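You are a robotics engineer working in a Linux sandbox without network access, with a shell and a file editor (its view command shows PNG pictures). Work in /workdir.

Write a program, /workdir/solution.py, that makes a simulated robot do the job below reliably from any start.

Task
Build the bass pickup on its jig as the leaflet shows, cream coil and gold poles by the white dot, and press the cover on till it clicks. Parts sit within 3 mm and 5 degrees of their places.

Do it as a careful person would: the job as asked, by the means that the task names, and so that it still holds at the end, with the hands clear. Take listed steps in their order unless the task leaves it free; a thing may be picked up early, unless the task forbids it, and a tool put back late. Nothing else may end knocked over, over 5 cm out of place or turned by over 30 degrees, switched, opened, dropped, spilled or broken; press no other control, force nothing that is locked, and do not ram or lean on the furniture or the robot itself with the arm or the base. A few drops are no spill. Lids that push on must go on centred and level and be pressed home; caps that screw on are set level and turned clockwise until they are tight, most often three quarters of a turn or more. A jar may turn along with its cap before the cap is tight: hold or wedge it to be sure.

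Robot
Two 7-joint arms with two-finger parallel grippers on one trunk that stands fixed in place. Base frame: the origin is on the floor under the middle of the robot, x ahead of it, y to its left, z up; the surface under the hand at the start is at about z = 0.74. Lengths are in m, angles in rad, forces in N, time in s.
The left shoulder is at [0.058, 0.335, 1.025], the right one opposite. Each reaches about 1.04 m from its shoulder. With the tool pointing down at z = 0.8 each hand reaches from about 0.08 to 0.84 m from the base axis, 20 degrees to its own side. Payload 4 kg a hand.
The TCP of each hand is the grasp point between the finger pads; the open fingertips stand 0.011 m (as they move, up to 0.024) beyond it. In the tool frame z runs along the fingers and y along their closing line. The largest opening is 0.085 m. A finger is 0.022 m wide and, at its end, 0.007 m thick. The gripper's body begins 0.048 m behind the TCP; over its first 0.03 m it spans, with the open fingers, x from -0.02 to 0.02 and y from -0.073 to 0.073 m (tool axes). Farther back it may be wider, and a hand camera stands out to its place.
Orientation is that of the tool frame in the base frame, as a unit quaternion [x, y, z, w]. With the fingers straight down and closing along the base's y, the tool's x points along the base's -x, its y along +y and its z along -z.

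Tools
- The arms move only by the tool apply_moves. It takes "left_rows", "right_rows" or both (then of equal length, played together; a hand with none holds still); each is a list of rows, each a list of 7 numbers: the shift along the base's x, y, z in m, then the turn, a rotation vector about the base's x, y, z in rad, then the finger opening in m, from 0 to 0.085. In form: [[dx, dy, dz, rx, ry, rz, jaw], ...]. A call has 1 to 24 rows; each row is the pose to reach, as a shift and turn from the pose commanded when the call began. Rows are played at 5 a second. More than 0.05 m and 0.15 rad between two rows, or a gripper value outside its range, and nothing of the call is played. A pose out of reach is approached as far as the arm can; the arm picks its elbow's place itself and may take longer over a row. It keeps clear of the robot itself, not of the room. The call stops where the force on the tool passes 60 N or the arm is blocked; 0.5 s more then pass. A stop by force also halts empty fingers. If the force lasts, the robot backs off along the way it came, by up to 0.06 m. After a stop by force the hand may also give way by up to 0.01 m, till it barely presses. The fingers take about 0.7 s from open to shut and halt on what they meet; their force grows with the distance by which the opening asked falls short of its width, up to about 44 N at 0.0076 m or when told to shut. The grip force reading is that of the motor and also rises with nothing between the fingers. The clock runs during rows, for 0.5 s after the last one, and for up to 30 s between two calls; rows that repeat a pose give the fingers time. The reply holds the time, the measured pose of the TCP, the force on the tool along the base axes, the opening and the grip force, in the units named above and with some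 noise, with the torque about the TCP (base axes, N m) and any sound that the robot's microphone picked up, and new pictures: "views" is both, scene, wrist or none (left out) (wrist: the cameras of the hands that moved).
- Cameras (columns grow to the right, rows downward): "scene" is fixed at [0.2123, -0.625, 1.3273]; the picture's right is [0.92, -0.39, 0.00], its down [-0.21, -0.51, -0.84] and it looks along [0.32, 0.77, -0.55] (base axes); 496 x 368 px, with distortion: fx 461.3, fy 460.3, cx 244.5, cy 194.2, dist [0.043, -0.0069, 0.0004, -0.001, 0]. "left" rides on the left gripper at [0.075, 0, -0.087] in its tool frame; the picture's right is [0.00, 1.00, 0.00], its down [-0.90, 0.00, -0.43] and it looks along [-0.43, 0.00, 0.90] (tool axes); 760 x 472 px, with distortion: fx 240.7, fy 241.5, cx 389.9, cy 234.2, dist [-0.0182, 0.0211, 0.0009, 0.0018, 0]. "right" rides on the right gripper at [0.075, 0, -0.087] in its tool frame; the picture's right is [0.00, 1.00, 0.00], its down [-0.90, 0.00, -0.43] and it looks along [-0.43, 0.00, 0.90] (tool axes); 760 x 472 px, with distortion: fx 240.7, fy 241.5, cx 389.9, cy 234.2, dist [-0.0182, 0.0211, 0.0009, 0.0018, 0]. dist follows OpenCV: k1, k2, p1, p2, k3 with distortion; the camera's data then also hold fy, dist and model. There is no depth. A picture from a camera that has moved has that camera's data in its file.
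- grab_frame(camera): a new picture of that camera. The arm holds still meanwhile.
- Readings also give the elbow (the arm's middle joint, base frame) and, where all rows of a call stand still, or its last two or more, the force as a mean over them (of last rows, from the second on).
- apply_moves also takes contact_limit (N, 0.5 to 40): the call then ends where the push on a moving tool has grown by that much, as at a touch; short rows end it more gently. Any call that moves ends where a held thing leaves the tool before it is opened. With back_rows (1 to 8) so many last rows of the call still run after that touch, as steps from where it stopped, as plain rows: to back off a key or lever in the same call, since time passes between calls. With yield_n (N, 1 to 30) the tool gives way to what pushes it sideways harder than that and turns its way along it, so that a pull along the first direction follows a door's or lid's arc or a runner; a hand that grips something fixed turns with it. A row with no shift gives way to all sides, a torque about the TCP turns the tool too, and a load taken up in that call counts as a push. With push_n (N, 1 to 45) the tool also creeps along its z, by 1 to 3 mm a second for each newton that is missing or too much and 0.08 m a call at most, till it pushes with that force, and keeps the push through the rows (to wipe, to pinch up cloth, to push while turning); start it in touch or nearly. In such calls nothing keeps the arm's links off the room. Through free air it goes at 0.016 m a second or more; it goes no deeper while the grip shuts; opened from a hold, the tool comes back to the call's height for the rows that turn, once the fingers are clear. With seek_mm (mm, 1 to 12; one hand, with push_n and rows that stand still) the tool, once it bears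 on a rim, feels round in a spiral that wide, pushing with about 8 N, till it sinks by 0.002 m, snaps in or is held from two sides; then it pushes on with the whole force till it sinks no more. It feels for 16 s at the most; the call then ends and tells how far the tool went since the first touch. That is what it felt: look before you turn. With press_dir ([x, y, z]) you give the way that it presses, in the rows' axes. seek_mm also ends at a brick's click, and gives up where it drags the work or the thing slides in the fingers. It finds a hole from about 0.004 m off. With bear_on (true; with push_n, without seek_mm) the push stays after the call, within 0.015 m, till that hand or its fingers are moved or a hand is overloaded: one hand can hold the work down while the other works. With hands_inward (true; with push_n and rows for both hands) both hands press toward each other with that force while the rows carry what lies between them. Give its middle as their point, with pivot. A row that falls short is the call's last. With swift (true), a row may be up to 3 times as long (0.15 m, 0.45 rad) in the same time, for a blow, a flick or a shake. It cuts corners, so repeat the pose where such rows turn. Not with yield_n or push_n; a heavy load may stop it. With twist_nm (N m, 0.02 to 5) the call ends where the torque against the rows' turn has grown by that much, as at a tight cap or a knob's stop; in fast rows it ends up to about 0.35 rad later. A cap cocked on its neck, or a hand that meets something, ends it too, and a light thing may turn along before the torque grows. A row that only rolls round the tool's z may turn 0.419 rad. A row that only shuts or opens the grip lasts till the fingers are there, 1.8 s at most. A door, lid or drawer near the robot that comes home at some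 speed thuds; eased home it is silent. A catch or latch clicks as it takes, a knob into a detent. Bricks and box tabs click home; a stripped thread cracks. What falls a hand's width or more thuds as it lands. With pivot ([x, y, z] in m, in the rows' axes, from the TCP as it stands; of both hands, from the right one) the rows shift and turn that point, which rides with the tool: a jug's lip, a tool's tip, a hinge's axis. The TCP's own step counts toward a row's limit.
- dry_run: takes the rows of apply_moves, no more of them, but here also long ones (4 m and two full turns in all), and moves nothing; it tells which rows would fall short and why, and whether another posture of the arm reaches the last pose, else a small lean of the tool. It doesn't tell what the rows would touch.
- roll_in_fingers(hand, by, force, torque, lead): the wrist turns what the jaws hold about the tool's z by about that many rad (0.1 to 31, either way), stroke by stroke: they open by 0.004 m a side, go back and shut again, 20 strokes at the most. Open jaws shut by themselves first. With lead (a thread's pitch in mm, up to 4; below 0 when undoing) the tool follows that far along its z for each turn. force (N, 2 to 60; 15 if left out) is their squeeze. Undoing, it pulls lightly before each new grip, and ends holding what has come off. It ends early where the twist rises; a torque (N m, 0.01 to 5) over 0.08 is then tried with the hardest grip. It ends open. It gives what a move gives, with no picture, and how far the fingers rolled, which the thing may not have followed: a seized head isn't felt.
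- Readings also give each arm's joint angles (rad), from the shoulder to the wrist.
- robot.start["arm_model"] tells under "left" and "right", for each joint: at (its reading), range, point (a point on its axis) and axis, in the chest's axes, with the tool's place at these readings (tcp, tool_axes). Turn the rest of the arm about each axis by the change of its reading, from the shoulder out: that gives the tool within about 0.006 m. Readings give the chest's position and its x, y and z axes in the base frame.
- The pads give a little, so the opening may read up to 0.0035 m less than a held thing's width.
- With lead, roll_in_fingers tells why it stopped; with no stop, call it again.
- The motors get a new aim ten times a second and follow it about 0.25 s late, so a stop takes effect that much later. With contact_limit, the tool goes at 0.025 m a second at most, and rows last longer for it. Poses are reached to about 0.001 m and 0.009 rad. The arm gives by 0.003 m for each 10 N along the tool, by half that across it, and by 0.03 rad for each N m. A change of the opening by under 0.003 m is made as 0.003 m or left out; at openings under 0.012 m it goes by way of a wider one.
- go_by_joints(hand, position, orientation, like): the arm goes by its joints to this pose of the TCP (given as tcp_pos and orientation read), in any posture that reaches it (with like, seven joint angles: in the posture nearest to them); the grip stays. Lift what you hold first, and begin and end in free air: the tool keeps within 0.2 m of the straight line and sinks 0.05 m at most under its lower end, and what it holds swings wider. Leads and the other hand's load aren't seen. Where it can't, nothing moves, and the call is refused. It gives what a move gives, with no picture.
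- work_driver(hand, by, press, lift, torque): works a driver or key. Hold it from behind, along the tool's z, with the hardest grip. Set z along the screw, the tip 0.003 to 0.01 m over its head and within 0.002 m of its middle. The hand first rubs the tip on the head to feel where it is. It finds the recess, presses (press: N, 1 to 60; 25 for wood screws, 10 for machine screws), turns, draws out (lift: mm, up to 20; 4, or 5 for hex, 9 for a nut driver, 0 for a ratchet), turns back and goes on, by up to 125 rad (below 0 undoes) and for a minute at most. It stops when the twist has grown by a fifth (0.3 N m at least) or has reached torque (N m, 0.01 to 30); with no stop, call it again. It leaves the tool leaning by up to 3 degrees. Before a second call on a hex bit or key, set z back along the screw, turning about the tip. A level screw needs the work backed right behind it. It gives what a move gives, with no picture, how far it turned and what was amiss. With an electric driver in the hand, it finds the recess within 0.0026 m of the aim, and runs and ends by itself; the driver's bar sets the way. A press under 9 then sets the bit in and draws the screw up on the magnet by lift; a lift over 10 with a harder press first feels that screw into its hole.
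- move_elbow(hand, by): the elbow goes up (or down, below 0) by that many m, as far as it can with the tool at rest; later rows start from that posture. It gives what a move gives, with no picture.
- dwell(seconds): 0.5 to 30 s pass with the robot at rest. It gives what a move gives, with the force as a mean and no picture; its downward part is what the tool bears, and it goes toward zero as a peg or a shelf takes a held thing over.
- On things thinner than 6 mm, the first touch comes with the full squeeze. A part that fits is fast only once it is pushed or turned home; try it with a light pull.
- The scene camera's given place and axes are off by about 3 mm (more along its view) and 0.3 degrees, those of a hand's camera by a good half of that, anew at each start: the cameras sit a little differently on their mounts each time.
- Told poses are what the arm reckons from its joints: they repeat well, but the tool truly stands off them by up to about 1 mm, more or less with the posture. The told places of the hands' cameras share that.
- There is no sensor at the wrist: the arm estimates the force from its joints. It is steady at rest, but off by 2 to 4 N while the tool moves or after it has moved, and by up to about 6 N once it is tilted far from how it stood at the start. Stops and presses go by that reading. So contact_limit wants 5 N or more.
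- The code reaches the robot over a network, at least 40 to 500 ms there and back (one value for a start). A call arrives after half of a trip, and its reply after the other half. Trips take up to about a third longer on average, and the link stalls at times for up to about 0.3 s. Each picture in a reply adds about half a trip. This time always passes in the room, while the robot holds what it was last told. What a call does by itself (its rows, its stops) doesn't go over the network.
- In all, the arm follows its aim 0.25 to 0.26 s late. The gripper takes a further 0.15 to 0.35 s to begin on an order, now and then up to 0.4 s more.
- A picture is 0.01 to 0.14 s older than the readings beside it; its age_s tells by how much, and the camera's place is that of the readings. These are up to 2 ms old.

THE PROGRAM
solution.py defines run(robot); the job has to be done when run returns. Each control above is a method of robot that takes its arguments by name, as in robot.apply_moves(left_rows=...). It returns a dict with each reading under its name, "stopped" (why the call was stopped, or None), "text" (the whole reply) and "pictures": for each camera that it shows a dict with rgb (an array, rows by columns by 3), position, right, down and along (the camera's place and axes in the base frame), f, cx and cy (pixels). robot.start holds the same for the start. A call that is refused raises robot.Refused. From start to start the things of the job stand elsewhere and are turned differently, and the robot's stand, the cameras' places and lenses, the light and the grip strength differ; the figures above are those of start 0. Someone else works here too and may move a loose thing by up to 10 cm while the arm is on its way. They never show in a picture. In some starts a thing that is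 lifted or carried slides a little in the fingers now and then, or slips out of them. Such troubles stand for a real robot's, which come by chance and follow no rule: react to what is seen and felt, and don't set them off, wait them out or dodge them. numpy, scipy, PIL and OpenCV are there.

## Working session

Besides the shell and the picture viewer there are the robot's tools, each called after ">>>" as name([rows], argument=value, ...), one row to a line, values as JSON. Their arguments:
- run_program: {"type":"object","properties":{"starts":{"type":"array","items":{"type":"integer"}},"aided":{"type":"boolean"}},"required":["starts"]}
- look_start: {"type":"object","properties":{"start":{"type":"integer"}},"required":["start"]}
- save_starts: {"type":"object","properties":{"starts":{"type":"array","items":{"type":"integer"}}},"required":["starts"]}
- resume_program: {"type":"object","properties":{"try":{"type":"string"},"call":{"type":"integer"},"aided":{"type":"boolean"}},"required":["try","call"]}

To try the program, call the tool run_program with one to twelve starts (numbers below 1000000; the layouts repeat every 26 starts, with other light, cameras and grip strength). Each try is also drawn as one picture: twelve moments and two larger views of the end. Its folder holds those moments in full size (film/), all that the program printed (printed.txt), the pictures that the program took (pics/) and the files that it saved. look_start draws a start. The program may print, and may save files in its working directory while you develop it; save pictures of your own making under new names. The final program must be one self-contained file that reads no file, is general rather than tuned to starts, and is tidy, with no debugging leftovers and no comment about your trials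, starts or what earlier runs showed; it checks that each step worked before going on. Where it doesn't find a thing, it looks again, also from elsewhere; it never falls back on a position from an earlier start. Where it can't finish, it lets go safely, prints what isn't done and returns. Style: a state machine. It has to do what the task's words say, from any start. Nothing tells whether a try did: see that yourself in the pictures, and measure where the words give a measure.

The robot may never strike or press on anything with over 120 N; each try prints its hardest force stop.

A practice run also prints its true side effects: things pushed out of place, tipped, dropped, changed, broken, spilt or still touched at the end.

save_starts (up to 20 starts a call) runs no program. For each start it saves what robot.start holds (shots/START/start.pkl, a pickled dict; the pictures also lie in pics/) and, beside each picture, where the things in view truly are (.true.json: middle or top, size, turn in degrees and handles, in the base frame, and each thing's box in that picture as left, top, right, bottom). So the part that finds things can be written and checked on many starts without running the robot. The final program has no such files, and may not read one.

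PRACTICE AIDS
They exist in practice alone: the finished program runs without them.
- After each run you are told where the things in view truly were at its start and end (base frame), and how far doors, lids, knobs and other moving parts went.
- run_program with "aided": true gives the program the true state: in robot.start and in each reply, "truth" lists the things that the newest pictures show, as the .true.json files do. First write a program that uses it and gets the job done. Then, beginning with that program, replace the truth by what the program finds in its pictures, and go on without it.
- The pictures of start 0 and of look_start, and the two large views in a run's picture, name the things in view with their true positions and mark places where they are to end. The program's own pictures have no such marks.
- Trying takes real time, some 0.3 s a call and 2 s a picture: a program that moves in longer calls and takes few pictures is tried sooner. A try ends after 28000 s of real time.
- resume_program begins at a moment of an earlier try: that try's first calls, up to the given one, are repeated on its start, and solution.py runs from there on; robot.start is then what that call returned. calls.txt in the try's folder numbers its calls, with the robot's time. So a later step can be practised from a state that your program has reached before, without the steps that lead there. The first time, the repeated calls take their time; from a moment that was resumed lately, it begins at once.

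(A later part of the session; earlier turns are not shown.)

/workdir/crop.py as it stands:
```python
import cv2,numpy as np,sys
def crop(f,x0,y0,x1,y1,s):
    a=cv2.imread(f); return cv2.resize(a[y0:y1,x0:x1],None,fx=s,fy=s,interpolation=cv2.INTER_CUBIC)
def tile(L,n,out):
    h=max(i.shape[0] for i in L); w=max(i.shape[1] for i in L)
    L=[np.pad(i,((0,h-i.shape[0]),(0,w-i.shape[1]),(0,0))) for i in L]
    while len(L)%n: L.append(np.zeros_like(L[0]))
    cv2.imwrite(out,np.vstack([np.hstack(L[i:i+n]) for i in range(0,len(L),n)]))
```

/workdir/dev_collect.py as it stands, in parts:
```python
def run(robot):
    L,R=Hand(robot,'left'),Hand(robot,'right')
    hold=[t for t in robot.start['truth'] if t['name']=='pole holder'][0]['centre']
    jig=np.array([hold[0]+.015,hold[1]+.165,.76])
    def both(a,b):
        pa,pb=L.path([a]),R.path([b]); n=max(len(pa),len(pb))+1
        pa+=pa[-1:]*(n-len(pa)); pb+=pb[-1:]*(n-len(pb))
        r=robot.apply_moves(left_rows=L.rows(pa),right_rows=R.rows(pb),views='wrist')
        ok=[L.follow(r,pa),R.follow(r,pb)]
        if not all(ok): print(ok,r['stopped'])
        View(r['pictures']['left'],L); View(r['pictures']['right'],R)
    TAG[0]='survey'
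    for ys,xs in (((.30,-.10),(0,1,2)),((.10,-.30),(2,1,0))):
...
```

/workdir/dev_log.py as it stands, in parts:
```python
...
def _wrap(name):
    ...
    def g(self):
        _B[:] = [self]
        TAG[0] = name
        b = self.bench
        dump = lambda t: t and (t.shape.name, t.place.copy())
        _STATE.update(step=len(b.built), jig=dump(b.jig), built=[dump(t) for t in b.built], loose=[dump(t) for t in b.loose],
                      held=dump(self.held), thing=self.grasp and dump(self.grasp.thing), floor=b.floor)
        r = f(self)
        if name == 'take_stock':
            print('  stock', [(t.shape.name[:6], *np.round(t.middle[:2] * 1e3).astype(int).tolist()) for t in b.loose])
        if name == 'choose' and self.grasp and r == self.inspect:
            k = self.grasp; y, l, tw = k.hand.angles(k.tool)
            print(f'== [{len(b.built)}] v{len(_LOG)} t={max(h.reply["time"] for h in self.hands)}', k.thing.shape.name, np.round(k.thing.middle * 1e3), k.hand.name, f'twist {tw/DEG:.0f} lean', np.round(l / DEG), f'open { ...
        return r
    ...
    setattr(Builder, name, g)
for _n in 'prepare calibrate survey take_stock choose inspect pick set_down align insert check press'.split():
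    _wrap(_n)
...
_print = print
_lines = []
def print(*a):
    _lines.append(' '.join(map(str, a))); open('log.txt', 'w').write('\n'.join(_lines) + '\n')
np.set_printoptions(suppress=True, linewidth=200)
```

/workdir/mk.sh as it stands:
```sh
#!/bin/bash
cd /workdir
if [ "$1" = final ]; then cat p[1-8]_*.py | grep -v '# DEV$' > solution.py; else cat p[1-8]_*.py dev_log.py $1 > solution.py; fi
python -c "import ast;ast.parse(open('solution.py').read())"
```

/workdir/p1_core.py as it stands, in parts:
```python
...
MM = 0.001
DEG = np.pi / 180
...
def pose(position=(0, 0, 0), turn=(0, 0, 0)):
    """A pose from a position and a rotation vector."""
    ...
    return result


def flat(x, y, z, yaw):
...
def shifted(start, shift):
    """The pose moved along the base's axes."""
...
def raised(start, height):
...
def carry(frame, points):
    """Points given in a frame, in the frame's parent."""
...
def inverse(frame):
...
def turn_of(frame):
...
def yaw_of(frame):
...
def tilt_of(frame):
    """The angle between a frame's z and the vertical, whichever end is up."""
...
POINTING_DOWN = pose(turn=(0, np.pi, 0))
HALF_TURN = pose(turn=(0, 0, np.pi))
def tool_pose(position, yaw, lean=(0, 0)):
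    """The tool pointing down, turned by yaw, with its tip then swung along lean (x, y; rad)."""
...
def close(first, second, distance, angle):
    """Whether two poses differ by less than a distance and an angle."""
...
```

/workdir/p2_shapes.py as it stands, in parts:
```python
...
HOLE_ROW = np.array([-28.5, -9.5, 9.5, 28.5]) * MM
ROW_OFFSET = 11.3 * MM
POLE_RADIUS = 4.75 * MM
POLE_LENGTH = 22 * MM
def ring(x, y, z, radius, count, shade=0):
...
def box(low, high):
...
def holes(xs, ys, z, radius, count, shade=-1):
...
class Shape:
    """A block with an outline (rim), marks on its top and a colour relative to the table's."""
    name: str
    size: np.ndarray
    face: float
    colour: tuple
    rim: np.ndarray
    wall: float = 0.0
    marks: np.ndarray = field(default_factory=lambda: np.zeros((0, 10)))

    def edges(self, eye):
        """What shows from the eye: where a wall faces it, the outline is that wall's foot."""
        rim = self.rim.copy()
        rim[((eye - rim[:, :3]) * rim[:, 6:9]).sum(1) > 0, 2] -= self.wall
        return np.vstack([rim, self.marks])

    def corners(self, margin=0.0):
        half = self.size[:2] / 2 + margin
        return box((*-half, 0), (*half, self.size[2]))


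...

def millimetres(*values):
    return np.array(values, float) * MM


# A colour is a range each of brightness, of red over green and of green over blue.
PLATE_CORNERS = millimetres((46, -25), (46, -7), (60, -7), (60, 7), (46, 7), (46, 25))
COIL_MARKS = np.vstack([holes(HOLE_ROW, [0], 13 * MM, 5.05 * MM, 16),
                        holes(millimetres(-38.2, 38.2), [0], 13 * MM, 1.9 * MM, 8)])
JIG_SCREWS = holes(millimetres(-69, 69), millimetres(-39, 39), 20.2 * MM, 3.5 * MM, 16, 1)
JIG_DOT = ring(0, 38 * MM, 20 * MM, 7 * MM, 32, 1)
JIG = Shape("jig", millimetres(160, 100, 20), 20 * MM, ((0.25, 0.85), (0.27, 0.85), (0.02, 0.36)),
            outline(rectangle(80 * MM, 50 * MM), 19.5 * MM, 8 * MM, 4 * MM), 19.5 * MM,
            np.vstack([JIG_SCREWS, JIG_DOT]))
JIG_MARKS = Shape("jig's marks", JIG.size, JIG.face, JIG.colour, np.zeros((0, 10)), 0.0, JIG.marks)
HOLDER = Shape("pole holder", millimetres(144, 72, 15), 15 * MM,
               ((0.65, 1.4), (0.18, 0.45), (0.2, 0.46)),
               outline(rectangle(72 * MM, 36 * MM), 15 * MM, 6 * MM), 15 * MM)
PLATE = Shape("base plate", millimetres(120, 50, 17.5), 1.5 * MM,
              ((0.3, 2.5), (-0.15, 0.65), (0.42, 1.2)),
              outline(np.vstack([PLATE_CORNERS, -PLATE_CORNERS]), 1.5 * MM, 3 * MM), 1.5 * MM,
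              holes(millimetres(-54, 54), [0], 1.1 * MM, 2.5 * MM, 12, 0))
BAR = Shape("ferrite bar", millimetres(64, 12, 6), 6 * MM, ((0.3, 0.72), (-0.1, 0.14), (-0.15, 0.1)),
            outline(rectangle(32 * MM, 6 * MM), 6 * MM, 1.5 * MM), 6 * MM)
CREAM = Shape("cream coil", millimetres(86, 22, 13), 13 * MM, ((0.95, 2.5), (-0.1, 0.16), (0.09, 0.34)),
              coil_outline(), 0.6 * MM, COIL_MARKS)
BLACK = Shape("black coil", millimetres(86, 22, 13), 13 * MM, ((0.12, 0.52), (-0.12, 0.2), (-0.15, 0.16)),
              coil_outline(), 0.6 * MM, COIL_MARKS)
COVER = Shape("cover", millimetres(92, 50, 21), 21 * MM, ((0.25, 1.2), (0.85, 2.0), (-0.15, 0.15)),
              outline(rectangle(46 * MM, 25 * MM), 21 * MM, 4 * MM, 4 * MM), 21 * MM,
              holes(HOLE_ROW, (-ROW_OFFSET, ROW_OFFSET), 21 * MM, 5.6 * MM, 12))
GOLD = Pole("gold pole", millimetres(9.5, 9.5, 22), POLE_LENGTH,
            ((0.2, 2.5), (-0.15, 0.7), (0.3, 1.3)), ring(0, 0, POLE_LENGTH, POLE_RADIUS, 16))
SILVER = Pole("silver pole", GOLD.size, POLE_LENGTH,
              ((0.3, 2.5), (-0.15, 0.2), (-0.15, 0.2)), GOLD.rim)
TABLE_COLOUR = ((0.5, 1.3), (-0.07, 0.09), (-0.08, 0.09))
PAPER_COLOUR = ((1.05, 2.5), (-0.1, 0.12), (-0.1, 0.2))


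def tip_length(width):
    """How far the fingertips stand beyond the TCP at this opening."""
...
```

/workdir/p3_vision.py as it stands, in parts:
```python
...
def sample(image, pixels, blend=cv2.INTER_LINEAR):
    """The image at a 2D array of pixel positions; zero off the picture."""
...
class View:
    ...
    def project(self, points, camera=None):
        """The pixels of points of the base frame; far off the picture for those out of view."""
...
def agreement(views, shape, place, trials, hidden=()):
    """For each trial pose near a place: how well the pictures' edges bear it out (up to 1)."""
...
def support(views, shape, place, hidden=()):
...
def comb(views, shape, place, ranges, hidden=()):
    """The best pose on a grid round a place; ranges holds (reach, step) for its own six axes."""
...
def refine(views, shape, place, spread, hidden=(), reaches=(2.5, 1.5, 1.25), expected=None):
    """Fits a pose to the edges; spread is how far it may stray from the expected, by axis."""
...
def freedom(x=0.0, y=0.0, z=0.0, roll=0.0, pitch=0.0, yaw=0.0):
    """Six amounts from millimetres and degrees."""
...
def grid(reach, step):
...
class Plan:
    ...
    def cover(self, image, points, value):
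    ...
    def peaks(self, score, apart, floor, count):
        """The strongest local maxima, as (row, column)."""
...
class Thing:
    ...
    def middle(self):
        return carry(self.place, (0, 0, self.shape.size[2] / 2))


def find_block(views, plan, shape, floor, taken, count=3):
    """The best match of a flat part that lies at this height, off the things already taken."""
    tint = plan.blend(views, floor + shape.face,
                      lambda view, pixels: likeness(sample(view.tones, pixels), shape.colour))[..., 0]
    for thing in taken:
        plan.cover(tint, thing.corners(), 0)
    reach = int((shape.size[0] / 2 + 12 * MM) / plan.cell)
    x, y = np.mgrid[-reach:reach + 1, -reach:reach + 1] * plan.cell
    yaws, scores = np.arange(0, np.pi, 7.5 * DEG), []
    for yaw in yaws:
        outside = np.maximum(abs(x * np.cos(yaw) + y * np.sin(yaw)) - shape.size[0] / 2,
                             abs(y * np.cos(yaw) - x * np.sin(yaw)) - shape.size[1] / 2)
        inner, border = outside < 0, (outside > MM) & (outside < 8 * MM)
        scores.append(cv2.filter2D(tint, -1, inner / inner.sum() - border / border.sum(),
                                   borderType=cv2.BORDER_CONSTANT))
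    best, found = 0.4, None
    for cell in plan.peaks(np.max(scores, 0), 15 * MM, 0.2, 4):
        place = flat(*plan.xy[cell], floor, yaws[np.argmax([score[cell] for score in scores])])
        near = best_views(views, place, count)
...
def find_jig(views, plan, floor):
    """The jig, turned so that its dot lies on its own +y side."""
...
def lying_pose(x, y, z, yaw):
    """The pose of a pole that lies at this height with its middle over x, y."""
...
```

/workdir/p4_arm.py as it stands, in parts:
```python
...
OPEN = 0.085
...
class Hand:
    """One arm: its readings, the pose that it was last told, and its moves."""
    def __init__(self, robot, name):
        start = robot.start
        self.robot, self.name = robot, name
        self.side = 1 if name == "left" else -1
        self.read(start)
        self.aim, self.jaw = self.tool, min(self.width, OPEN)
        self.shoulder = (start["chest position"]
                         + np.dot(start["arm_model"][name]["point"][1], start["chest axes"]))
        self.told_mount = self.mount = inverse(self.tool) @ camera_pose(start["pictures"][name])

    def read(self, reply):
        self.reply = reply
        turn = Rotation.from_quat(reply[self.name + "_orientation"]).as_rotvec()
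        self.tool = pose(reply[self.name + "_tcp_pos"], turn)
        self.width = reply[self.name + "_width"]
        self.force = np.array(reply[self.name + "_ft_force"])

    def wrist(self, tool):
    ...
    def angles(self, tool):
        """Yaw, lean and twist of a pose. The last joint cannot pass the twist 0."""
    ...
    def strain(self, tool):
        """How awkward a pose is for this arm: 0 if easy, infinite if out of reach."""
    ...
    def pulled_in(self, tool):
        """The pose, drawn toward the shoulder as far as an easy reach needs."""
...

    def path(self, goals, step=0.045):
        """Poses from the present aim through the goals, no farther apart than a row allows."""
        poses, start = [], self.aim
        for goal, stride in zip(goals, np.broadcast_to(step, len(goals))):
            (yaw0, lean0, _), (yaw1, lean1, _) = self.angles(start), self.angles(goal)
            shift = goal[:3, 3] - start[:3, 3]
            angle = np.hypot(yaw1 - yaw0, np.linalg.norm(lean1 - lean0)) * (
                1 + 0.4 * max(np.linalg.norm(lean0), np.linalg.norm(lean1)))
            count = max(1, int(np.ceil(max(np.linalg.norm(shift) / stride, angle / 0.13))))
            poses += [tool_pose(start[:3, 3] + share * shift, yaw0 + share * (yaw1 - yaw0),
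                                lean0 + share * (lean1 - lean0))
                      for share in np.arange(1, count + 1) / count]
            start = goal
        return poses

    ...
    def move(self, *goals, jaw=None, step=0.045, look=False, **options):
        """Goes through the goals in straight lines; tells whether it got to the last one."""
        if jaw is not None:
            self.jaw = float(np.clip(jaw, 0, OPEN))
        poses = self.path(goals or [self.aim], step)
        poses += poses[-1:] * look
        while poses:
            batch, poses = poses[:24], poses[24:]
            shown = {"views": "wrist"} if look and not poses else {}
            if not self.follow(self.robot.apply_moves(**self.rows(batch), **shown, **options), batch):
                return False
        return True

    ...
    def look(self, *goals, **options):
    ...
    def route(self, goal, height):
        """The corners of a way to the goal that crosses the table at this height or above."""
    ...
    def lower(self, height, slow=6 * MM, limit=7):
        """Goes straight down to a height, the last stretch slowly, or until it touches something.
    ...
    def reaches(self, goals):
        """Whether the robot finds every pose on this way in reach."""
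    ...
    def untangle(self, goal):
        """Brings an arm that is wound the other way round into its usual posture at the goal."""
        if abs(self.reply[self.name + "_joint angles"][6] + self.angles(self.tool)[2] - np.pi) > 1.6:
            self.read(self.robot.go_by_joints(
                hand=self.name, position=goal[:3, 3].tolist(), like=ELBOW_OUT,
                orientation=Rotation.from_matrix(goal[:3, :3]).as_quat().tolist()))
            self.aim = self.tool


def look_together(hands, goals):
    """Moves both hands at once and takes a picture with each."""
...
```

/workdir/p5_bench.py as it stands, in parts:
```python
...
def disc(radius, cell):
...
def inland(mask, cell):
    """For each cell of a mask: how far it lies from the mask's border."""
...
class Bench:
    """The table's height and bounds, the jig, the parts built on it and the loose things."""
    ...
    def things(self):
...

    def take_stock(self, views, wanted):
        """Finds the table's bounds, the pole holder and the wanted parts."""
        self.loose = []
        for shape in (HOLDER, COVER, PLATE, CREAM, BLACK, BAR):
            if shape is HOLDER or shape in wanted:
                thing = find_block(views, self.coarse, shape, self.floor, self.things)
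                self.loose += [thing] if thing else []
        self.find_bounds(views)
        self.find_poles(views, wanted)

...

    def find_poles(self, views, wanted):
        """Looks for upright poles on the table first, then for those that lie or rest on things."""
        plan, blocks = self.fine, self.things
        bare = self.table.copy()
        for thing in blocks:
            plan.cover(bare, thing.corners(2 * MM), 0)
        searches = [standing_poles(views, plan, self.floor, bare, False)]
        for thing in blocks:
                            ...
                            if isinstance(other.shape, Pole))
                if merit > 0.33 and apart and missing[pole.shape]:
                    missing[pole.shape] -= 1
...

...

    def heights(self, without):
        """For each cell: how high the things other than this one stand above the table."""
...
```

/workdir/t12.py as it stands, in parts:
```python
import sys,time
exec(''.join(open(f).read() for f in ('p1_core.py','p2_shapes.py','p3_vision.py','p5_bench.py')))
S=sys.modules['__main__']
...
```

>>> run_program(starts=[2])

```text
start 2: the program ran to its end; ended at 338 s after 189 calls; force stops 0; side effects: none; picture: runs/012_start2/film.png
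truly, at the start (base frame, m): brass base plate middle [0.431, -0.004, 0.749], turned -111.0 degrees; ferrite bar middle [0.691, 0.12, 0.743], turned -171.0 degrees; cream coil middle [0.475, 0.253, 0.746], turned 105.0 degrees; black coil middle [0.58, 0.206, 0.746], turned 46.0 degrees; gold pole piece middle [0.342, -0.216, 0.751], turned -17.0 degrees; gold pole piece middle [0.744, 0.079, 0.751], turned 14.0 degrees; gold pole piece middle [0.75, 0.115, 0.751], turned 45.0 degrees; gold pole piece middle [0.506, 0.081, 0.751], turned 54.0 degrees; silver pole piece middle [0.455, 0.166, 0.751], turned 97.0 degrees; silver pole piece middle [0.596, 0.108, 0.751], turned -35.0 degrees; silver pole piece middle [0.562, 0.139, 0.751], turned -156.0 degrees; silver pole piece middle [0.727, -0.183, 0.751], turned -2.0 degrees; pickup cover middle [0.713, -0.044, 0.751], turned -137.0 degrees; pole holder middle [0.573, -0.18, 0.747], turned 0.0 degrees
truly, at the end (base frame, m): brass base plate middle [0.589, -0.015, 0.769], turned -90.0 degrees; ferrite bar middle [0.589, -0.015, 0.765], turned 90.0 degrees; cream coil middle [0.577, -0.015, 0.774], turned 90.0 degrees; black coil middle [0.6, -0.015, 0.774], turned 90.0 degrees; gold pole piece middle [0.577, -0.043, 0.773], turned -20.0 degrees; gold pole piece middle [0.578, 0.013, 0.773], turned 9.0 degrees; gold pole piece middle [0.577, -0.006, 0.773], turned 46.0 degrees; gold pole piece middle [0.577, -0.024, 0.773], turned 40.0 degrees; silver pole piece middle [0.6, -0.044, 0.773], turned 93.0 degrees; silver pole piece middle [0.6, -0.006, 0.773], turned -27.0 degrees; silver pole piece middle [0.6, -0.025, 0.773], turned -146.0 degrees; silver pole piece middle [0.6, 0.014, 0.773], turned -1.0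 degrees; pickup cover middle [0.589, -0.015, 0.773], turned -90.0 degrees; pole holder middle [0.573, -0.18, 0.747], turned 0.0 degrees; pickup leaflet middle [0.882, -0.023, 0.873], turned -89.0 degrees
```

```bash
cd /workdir && cut -c1-170 runs/012_start2/log.txt
```

```text
left floor 0.7391 merit 0.9319435679162383
right floor 0.7403 merit 0.9092513817463743
  stock [('pole h', 574, -181), ('cover', 714, -45), ('base p', 432, -3), ('cream ', 475, 253), ('black ', 579, 205), ('ferrit', 689, 120), ('gold p', 342, -216), ('gold 
== [0] v20 t=61.8 base plate [432.  -3. 748.] left twist 112 lean [-0. -0.] open 59 fits True cost 0.4 
inspect base plate [-0.   0.1 -0. ] 0.87
pick short -0.1 [-0.5 -0.4 -0.1]
width 0.0451 23.9 [ 0.8 -0.5 -0.2]
align jig [-0.1  0.4 -0.4] held [ 0.3 -0.1 -0.4] [-0.  -0.  -0.2] 0.89 0.0451
insert short 0.9 [ 0.2  0.1 -0.1] [-0.3  0.1  2.2] None
check base plate [-0.2  0.1 -0. ] [ 0.4  0.7 -0. ] 0.86
== [1] v24 t=90.8 ferrite bar [689. 120. 743.] left twist 208 lean [-0. -0.] open 26 fits True cost 0.8 
inspect ferrite bar [ 0.8  0.8 -0. ] 0.83
pick short -0.1 [-0.1 -0.4 -0.1]
width 0.012 22.6 [-1.1 -1.   0.4]
align jig [ 0.1  0.4 -0.3] held [ 0.1 -0.1 -0.2] [-0.1 -0.8 -0.7] 0.85 0.012
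insert short 1.7 [ 0.1 -0.4  0.7] [-0.3  0.3  2.3] None
check ferrite bar [-0.7 -0.4 -0.2] [ 0.3  0.1 -0.9] 0.89
== [2] v28 t=111.9 cream coil [475. 253. 746.] left twist 116 lean [-0.  0.] open 36 fits True cost 0.3 
inspect cream coil [ 0.3  0.2 -0. ] 0.98
pick short -0.1 [-0.5 -0.1 -0.1]
width 0.0221 23.0 [-0.3 -0.6 -0.8]
align jig [-0.   0.3 -0.4] held [ 0.3  0.2 -0.2] [ 0.1  0.1 -0.2] 0.97 0.0221
insert short 1.3 [-0.1 -0.5  0.3] [-0.2 -0.2  1.4] None
check cream coil [-0.4 -0.1  0.1] [-1.2 -0.1 -0.1] 0.97
== [3] v32 t=131.6 black coil [579. 205. 746.] left twist 59 lean [-0. -0.] open 36 fits True cost 0.6 
inspect black coil [ 1.2 -0.  -0. ] 0.83
pick short -0.2 [-0.2 -0.4 -0.2]
width 0.0221 20.4 [-0.3  0.4 -0.3]
align jig [ 0.1  0.6 -0.2] held [-0.1 -0.3 -0.2] [ 0.1  0.7 -0.8] 0.83 0.0221
insert short -0.2 [ 0.4 -0.6  5.8] [-0.8 -0.5 -0.8] None
check black coil [-0.2  0.1  0.2] [0.3 0.3 0.3] 0.86
== [4] v36 t=149.6 gold pole [ 342. -216.  751.] right twist 128 lean [0. 0.] open 24 fits True cost 0.2 
inspect gold pole [-0.7 -0.3  0. ] 0.84
pick short -0.6 [ 0.1  0.2 -0.6]
width 0.0095 22.5 [-0.4 -0.3  0.7]
align jig [ 0.5 -0.5  0.6] held [0.5 0.4 0. ] [ 0.2 -0.4  0. ] 0.62 0.0095
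insert short -0.9 [-0.1  0.3  8.6] [0.  0.5 1. ] None
check gold pole [-0.   0.2  1.4] [1.2 2.8 0. ] 0.71
== [5] v40 t=172.3 gold pole [505.  81. 751.] left twist 120 lean [-0. -0.] open 24 fits True cost 0.4 
inspect gold pole [1.1 0.4 0. ] 0.82
pick short -0.5 [ 0.  -0.4 -0.5]
width 0.0095 22.7 [-0.5 -1.7 -0.7]
align jig [ 0.   0.1 -0.2] held [-0.3 -0.5  0. ] [-0.2 -0.4 -0. ] 0.48 0.0095
insert short 9.7 [ 0.4 -0.4 19.2] [-0.9 -0.1 -0.1] stopped in row 8 (left hand): the force on the tool changed by as much as was asked; the commanded pose now lies on the
check gold pole [ 0.2  0.2 -1.4] [ 1.4 -0.5 -0. ] 0.7
== [6] v44 t=194.2 gold pole [750. 115. 751.] left twist 123 lean [-0. -0.] open 24 fits True cost 3.6 
inspect gold pole [ 0.8  1.  -0. ] 0.8
pick short -0.6 [-0.1 -0.5 -0.6]
width 0.0095 25.0 [ 0.  -0.9 -0.6]
align jig [-0.1  0.5 -0.4] held [ 0.  -0.4 -0. ] [-0.2  0.3  0. ] 0.39 0.0095
insert short -0.4 [ 0.6 -0.4  9.1] [ 0.4 -0.8  0.2] None
check gold pole [-0.4 -0.3 -0.6] [0.2 0.3 0. ] 0.72
== [7] v48 t=213.1 gold pole [742.  78. 751.] left twist 155 lean [ 0. -0.] open 24 fits True cost 5.4 
inspect gold pole [ 1.3  0.4 -0. ] 0.77
pick short -0.1 [ 0.6 -0.1 -0.1]
width 0.0095 25.1 [-0.8 -1.3 -0.8]
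align jig [-0.4  0.9 -0.3] held [0.1 0.2 0. ] [-0.2 -0.4  0. ] 0.49 0.0095
insert short -0.2 [ 0.5 -0.8  9.3] [-0.7 -1.  -1.5] None
check gold pole [ 1.3 -0.  -1.3] [ 0.4 -3.1  0. ] 0.68
== [8] v52 t=232.2 silver pole [455. 166. 751.] left twist 128 lean [0. 0.] open 24 fits True cost 0.3 
inspect silver pole [-0.1  0.3 -0. ] 0.64
pick short -0.2 [ 0.2 -0.7 -0.2]
width 0.0092 25.0 [-0.1  0.2 -0.1]
align jig [-0.2  0.5 -0.2] held [ 0.3 -0.   0. ] [-0.5  0.3  0. ] 0.24 0.0092
insert short -0.2 [ 0.1 -0.6  9.3] [-1.1 -0.3 -0.3] None
check silver pole [0.5 0.1 0.2] [-0.5 -2.9 -0. ] 0.64
== [9] v56 t=250.9 silver pole [562. 139. 751.] left twist 126 lean [ 0. -0.] open 24 fits True cost 0.4 
inspect silver pole [-0.   0.6 -0. ] 0.67
pick short 0.1 [0.5 0.1 0.1]
width 0.0092 26.0 [-0.3 -0.2 -0.4]
align jig [ 0.1  0.5 -0.2] held [0.6 0.9 0.2] [-0.5  0.3  0. ] 0.32 0.0092
insert short 0.0 [ 0.7 -0.7  9.5] [ 0.3 -0.5 -0.2] None
check silver pole [-0.1  0.2  0.4] [ 0.2 -1.1 -0. ] 0.61
== [10] v60 t=267.7 silver pole [595. 107. 751.] left twist 128 lean [ 0. -0.] open 24 fits True cost 0.5 
inspect silver pole [ 0.4  0.8 -0. ] 0.65
pick short -0.3 [ 0.4 -0.2 -0.3]
width 0.0092 26.4 [ 1.2 -0.7  0.9]
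align jig [ 0.2  0.5 -0.3] held [0.6 0.3 0.1] [-0.4  0.2 -0. ] 0.34 0.0092
insert short -0.5 [ 0.7 -0.7  9. ] [ 0.   0.2 -1.5] None
check silver pole [-1.1 -2.2  0.2] [-3.3  0.9 -0. ] 0.75
== [11] v64 t=284.5 silver pole [ 728. -184.  751.] right twist 118 lean [-0.  0.] open 24 fits True cost 0.8 
inspect silver pole [-0.6 -0.1 -0. ] 0.46
pick short -0.6 [-0.4  0.9 -0.6]
width 0.0092 25.7 [-1.  -0.2  1.5]
align jig [ 0.2 -0.5  0.4] held [-0.3  0.2  0.1] [ 0.3 -0.5  0. ] 0.56 0.0092
insert short -0.7 [-0.3  0.7  8.8] [-0.5 -0.6  0.9] None
check silver pole [ 1.6 -0.3 -0.4] [-0.5 -2.5  0. ] 0.69
== [12] v68 t=306.9 cover [714. -45. 750.] right twist 161 lean [-0. -0.] open 64 fits True cost 2.0 
inspect cover [-0.5 -0.2  0. ] 0.97
pick short -0.7 [-0.5  0.4 -0.7]
width 0.0501 23.0 [-0.8 -0.6  1.1]
align jig [ 0.2 -0.4  0.5] held [0.1 0.6 0.6] [ 0.1  0.1 -0.1] 0.88 0.0501
insert short 19.7 [ 0.2  0.6 18.7] [-1.1  0.5  2.1] stopped in row 9 (right hand): the force on the tool changed by as much as was asked; the commanded pose now lies on t
check cover [-0.4 -0.2  1.8] [-0.1  0.5  0. ] 0.94
15 [ 0.5892 -0.0136  0.8074] [-2.5 -2.  13.2] 0.0356 ['stopped', 'text', 'time', 'chest position', 'chest axes', 'pictures']
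   ! press right True ['heard: snap']
25 [ 0.5893 -0.014   0.8061] [-5.8 -2.5 25.7] 0.0339 ['stopped', 'text', 'time', 'chest position', 'chest axes', 'heard', 'pictures']
35 [ 0.5897 -0.014   0.8059] [-9.  -4.7 35.7] 0.0347 ['stopped', 'text', 'time', 'chest position', 'chest axes', 'pictures']
45 [ 0.5904 -0.0141  0.8056] [-9.5 -7.  44.4] 0.0361 ['stopped', 'text', 'time', 'chest position', 'chest axes', 'pictures']
   ! press right False ['stopped in row 3 (right hand): the held thing left the tool; the commanded pose is now the measured one']
```

```bash
cd /workdir && python dv.py 012 41,49,53,57,65,69 2.4 '(330,200,450,330)' && cp v/a.png v/b.png && python dv.py 012 42,62,63,69,70 1.2 '(240,60,540,400)' && python -c "
import cv2
from crop import tile
tile([cv2.imread('v/b.png'),cv2.imread('v/a.png')],1,'v/a.png')"
```

```text
(no output)
```

View /workdir/v/a.png

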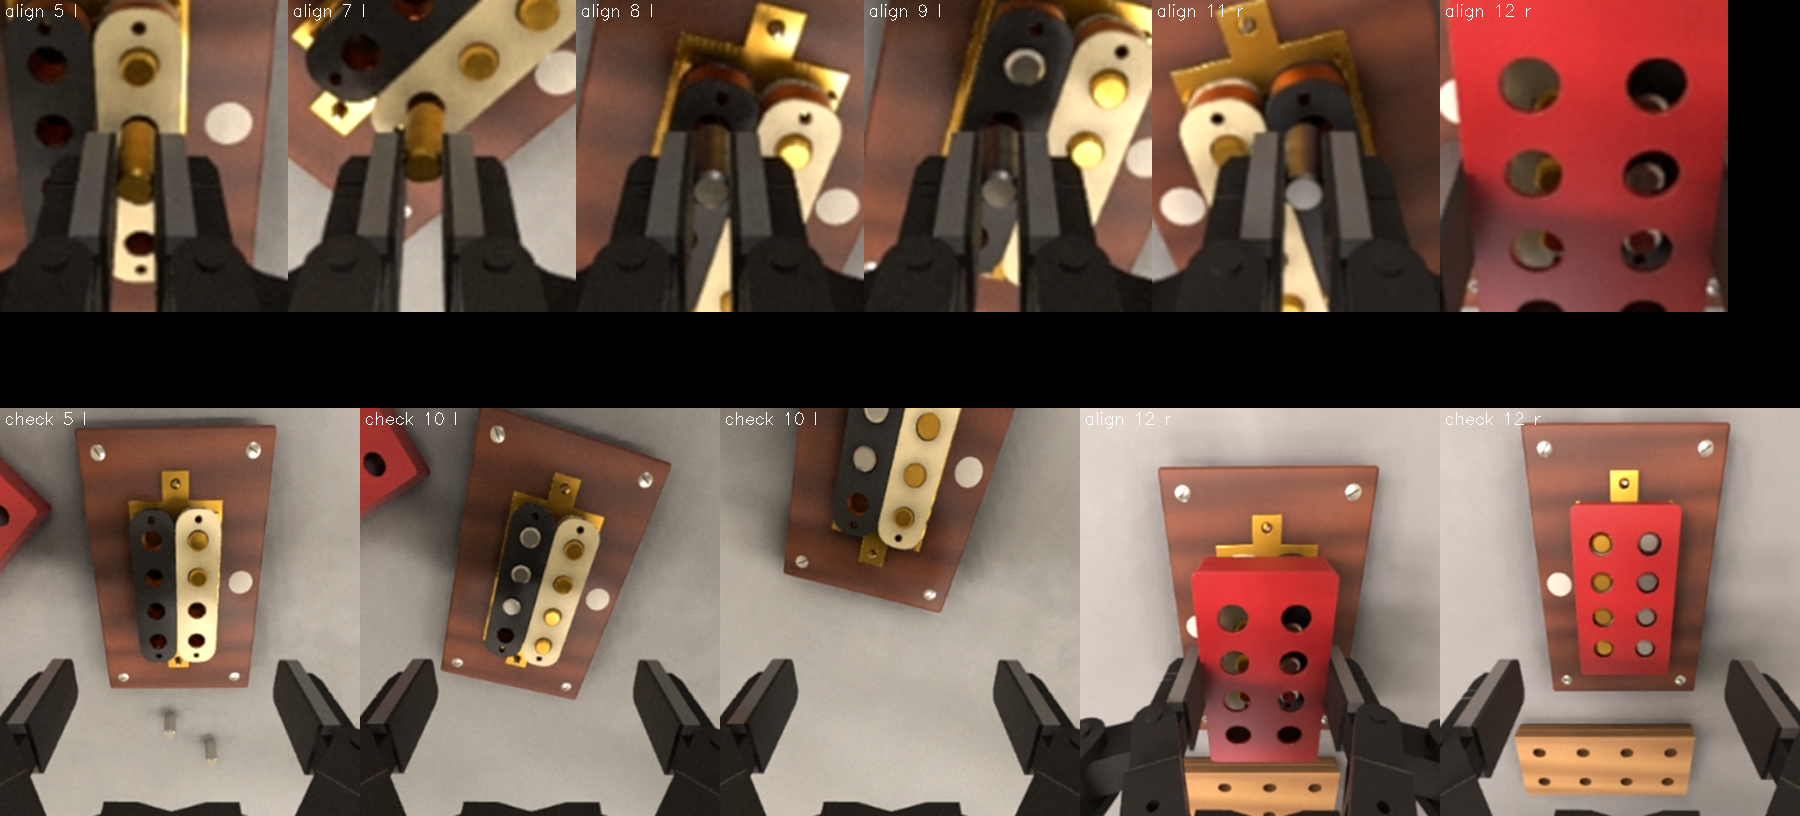

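```bash
cd /workdir && python - <<'EOF'
s=open('p2_shapes.py').read()
s=s.replace('''    marks: np.ndarray = field(default_factory=lambda: np.zeros((0, 10)))
''','''    marks: np.ndarray = field(default_factory=lambda: np.zeros((0, 10)))
    solids: list = field(default_factory=list)
''')
s=s.replace('''def millimetres(*values):
    return np.array(values, float) * MM
''','''def millimetres(*values):
    return np.array(values, float) * MM


def blocks(*sizes):
    """Boxes on the foot, mirrored in x and y: (x, y, half length, half width, height) in mm."""
    return [box((sx * x - dx, sy * y - dy, 0), (sx * x + dx, sy * y + dy, z)) * MM
            for x, y, dx, dy, z in sizes for sx, sy in product((-1, 1), repeat=2)]
''')
s=s.replace('''            np.vstack([JIG_SCREWS, JIG_DOT]))
''','''            np.vstack([JIG_SCREWS, JIG_DOT]), blocks((40, 25, 40, 25, 20), (54, 0, 2, 2, 28)))
''')
s=s.replace('''              holes(millimetres(-54, 54), [0], 1.1 * MM, 2.5 * MM, 12, 0))
''','''              holes(millimetres(-54, 54), [0], 1.1 * MM, 2.5 * MM, 12, 0),
              blocks((23, 12.5, 23, 12.5, 1.5), (53, 0, 7, 7, 1.5), (20, 21.5, 20, 1, 7.5),
                     (38.2, 11.3, 1.5, 1.5, 17.5)))
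''')
s=s.replace('''TABLE_COLOUR =''','''POLE_HEAD = Shape("pole's head", GOLD.size, POLE_LENGTH, GOLD.colour,
                  ring(0, 0, POLE_LENGTH - MM, POLE_RADIUS, 24), 0.0,
                  ring(0, 0, POLE_LENGTH, POLE_RADIUS - MM, 16))
TABLE_COLOUR =''')
s=s.replace('PAPER_COLOUR = ((1.05, 2.5), (-0.1, 0.12), (-0.1, 0.2))\n','')
open('p2_shapes.py','w').write(s)

s=open('p3_vision.py').read()
s=s.replace('''        return carry(self.place, (0, 0, self.shape.size[2] / 2))
''','''        return carry(self.place, (0, 0, self.shape.size[2] / 2))

    @property
    def solids(self):
        return [carry(self.place, solid) for solid in self.shape.solids] or [self.corners()]

    @property
    def on_its_side(self):
        return tilt_of(self.place) > 55 * DEG

    def sliding(self, shift, turn):
        """The freedom, by its own axes, that it has on a level surface (mm, degrees)."""
        upward = abs(self.place[2, :3]) > 0.7
        turns = turn * upward * (1, 1, not isinstance(self.shape, Pole))
        return freedom(*shift * ~upward, *turns)

    def distance(self, point):
        """How far a point lies from its outline, as seen from above; 0 inside."""
        outline = cv2.convexHull(self.corners()[:, :2].astype(np.float32))
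        return max(0.0, -cv2.pointPolygonTest(outline, tuple(map(float, point[:2])), True))
''')
open('p3_vision.py','w').write(s)

s=open('p4_arm.py').read()
s=s.replace('''        self.read(start)
''','''        self.bias, self.heard = np.zeros(3), []
        self.read(start)
''')
s=s.replace('''        self.tool = pose(reply[self.name + "_tcp_pos"], turn)
''','''        self.tool = pose(reply[self.name + "_tcp_pos"] + self.bias, turn)
''')
s=s.replace('''        self.force = np.array(reply[self.name + "_ft_force"])
''','''        self.force = np.array(reply[self.name + "_ft_force"])  # DEV
        self.heard += [str(reply["heard"])] if reply.get("heard") else []

    def correct(self, bias):
        """From now on, takes the tool to stand this far from where the arm reckons it."""
        self.bias = self.bias + bias
        self.tool, self.aim = shifted(self.tool, bias), shifted(self.aim, bias)

    @property
    def holding(self):
        return self.width > self.jaw + 2 * MM
''')
s=s.replace('''    def path(self, goals, step=0.045):
        """Poses from the present aim through the goals, no farther apart than a row allows."""
        poses, start = [], self.aim
''','''    def path(self, goals, step=0.045, start=None):
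        """Poses from the present aim through the goals, no farther apart than a row allows."""
        poses, start = [], self.aim if start is None else start
''')
s=s.replace('''            self.jaw = float(np.clip(jaw, 0, OPEN))
        poses''','''            self.jaw = float(np.clip(jaw, 0, OPEN))
        poses''')
s=s.replace("position=goal[:3, 3].tolist()","position=(goal[:3, 3] - self.bias).tolist()")
open('p4_arm.py','w').write(s)

s=open('p5_bench.py').read()
a=s.index('    def heights(self')
s=s[:a]+'''    def heights(self, without=None):
        """For each cell: how high the things other than this one stand above the table."""
        heights = np.zeros_like(self.foreign)
        solids = [solid for thing in self.things if thing is not without for solid in thing.solids]
        for solid in sorted(solids, key=lambda solid: solid[:, 2].max()):
            self.fine.cover(heights, solid, float(solid[:, 2].max() - self.floor))
        return np.maximum(heights, self.foreign)

    def on_jig(self):
        """The loose parts that lie on the jig."""
        return [thing for thing in self.loose if thing.shape is not HOLDER
                and self.jig.distance(thing.middle) == 0 and thing.middle[2] > self.floor + JIG.size[2]]

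    def neighbours(self, part, reach):
        """The other loose parts whose middle lies within reach of this one, the nearest first."""
        others = [thing for thing in self.loose if thing is not part and thing.shape is not HOLDER
                  and min(part.distance(thing.middle), thing.distance(part.middle)) < reach]
        return sorted(others, key=lambda thing: part.distance(thing.middle))

    def riders(self, part):
        """The loose parts that rest on this one."""
        return [thing for thing in self.neighbours(part, 8 * MM)
                if thing.corners()[:, 2].min() > part.corners()[:, 2].min() + MM]
'''
open('p5_bench.py','w').write(s)
EOF
cat > p6_plan.py <<'EOF'


# --------------------------------------------------------------------------------------
# Grasps
# --------------------------------------------------------------------------------------

@dataclass
class Grip:
    """How a part is held: its width there, the fingertips' height above its foot, how far
    along it the fingers may be for fitting it, and how much narrower the jaws are told to go."""
    width: float
    tips: float
    slide: float
    squeeze: float


GRIPS = {PLATE: Grip(*millimetres(45, 2.8, 8, 7)), BAR: Grip(*millimetres(12, 1.3, 3, 5)),
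         CREAM: Grip(*millimetres(22, 4, 12, 5)), BLACK: Grip(*millimetres(22, 7, 12, 5)),
         GOLD: Grip(*millimetres(9.5, 13, 0, 7)), SILVER: Grip(*millimetres(9.5, 13, 0, 7)),
         COVER: Grip(*millimetres(50, 8, 8, 5))}
PAD_HALF = 11 * MM
PITCHES = np.array((0, -8, 8, -16, 16, -26, 26)) * DEG
ROLLS = np.array((0, -3, 3, -6, 6)) * DEG


@dataclass
class Grasp:
    """A way to take a thing, and where to set it down if it cannot go straight to the jig."""
    hand: Hand
    thing: Thing
    tool: np.ndarray
    opening: float
    fits: bool
    cost: float
    spot: np.ndarray = None

    @property
    def width(self):
        return width_of(self.thing)


def width_of(thing):
    """The width of a thing between the jaws."""
    if thing.on_its_side and not isinstance(thing.shape, Pole):
        return thing.shape.size[2]
    return GRIPS[thing.shape].width


def in_jaws(thing, tool):
    """The thing in the tool frame once the jaws have centred and squared it."""
    place = inverse(tool) @ thing.place
    middle = carry(place, (0, 0, thing.shape.size[2] / 2)) * (1, 0, 1)
    across = np.array([0.0, 1.0, 0.0])
    main = place[:3, 2 if isinstance(thing.shape, Pole) else 0] * (1, 0, 1)
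    main /= np.linalg.norm(main)
    if isinstance(thing.shape, Pole):
        place[:3, :3] = np.column_stack([np.cross(across, main), across, main])
    else:
        side = np.cross(main, across) if thing.on_its_side else across
        side = side * np.sign(side @ place[:3, 1])
        place[:3, :3] = np.column_stack([main, side, np.cross(main, side)])
    place[:3, 3] = middle - place[:3, 2] * thing.shape.size[2] / 2
    return Thing(thing.shape, place)


def skin(low, high, spacing):
    """Points all over a box."""
    axes = [np.linspace(a, b, int(np.ceil((b - a) / spacing)) + 1) for a, b in zip(low, high)]
    points = np.array(list(product(*axes)))
    return points[((points == low) | (points == high)).any(1)]


@cache
def hand_points(opening, width):
    """Points all over the hand, in the tool frame, as it shuts from an opening to a width."""
    fingers = []
    for jaw in (opening, (opening + width) / 2, width):
        gap, tip = jaw / 2 / MM, tip_length(jaw) / MM
        fingers += [skin((-11, gap, tip - 38), (11, gap + 7, tip), 4),
                    skin((-9, gap + 7, tip - 38), (9, gap + 14, tip - 11), 6),
                    skin((-20, gap, -50), (20, gap + 35, tip - 38), 12)]
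    fingers = np.vstack(fingers)
    body = [skin((-22, -75, -80), (22, 75, -46), 12), skin((0, -48, -160), (102, 48, -63), 16),
            skin((-72, -45, -160), (0, 45, -88), 16), skin((-60, -60, -380), (60, 60, -140), 40)]
    return np.vstack([fingers, fingers * (1, -1, 1)] + body) * MM


def lifted_clear(tool, width, floor):
    """The pose raised so that the fingertips stay above the surface."""
    half = width / 2 + 7 * MM
    tips = carry(tool, box((-PAD_HALF, -half, 0), (PAD_HALF, half, tip_length(width))))
    return raised(tool, max(0, floor + 1.2 * MM - tips[:, 2].min()))


def grasp_pose(frame, width, tips, slide=0.0, pitch=0.0, roll=0.0):
    """The tool over a frame, its jaws across the frame's x and its fingertips at this height."""
    return (frame @ pose((slide, 0, tips), (roll, pitch, 0)) @ POINTING_DOWN
            @ pose((0, 0, -tip_length(width))))


def block_grasps(thing):
    """Tool poses on a flat part: each with its cost and whether the part can be fitted so."""
    grip, width, size = GRIPS[thing.shape], width_of(thing), thing.shape.size
    frame, tips, top = thing.place, grip.tips, 7.5 * MM if thing.shape is PLATE else size[2]
    if thing.on_its_side:
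        frame = frame @ pose((0, 0, size[2] / 2), (-np.sign(frame[2, 1]) * np.pi / 2, 0, 0))
        frame, tips, top = frame @ pose((0, 0, -size[1] / 2)), size[1] / 2, size[1]
    level = tilt_of(thing.place) < 2 * DEG
    far = min(size[0], 80 * MM) / 2 - 8 * MM
    slides = np.unique(np.outer((-1, 1), (0, grip.slide, 0.7 * far, far)))
    for end, slide, pitch, roll, height in product((np.eye(4), HALF_TURN), slides, PITCHES, ROLLS,
                                                   (tips, top - 2.5 * MM)):
        tool = grasp_pose(frame @ end, width, height, slide, pitch, roll)
        yield (lifted_clear(tool, width, thing.corners()[:, 2].min()),
               abs(slide) * 100 + abs(pitch) * 6 + abs(roll) * 40 + 5 * (height != tips),
               level and abs(slide) <= grip.slide and not (pitch or roll) and height == tips)


def standing_grasps(thing):
    grip, upright = GRIPS[thing.shape], tilt_of(thing.place) < 2 * DEG
    for yaw, pitch, slide in product(np.arange(24) * 15 * DEG, PITCHES, millimetres(0, -6, 6)):
        yield (grasp_pose(thing.place @ flat(0, 0, 0, yaw), grip.width, grip.tips, slide, pitch),
               abs(pitch) * 6 + abs(slide) * 300, upright and not pitch)


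def lying_grasps(thing):
    """Steeply pitched grasps, from which a pole can be stood up, and plain ones to shift it."""
    width, axis = width_of(thing), thing.place[:3, 2]
    foot = thing.middle[2] - POLE_RADIUS
    for end in (0, np.pi):
        frame = flat(*thing.middle[:2], foot, np.arctan2(axis[1], axis[0]) + end)
        for slide, tips in product(millimetres(0, -8, 8, -15, 15), millimetres(1.2, 3.6)):
            yield grasp_pose(frame, width, tips, slide), 10 + abs(slide) * 100 + tips * 1000, False
        for pitch in (-35 * DEG, 55 * DEG):
            corner = min(2 * PAD_HALF * np.cos(pitch) + 2 * MM, 19 * MM)
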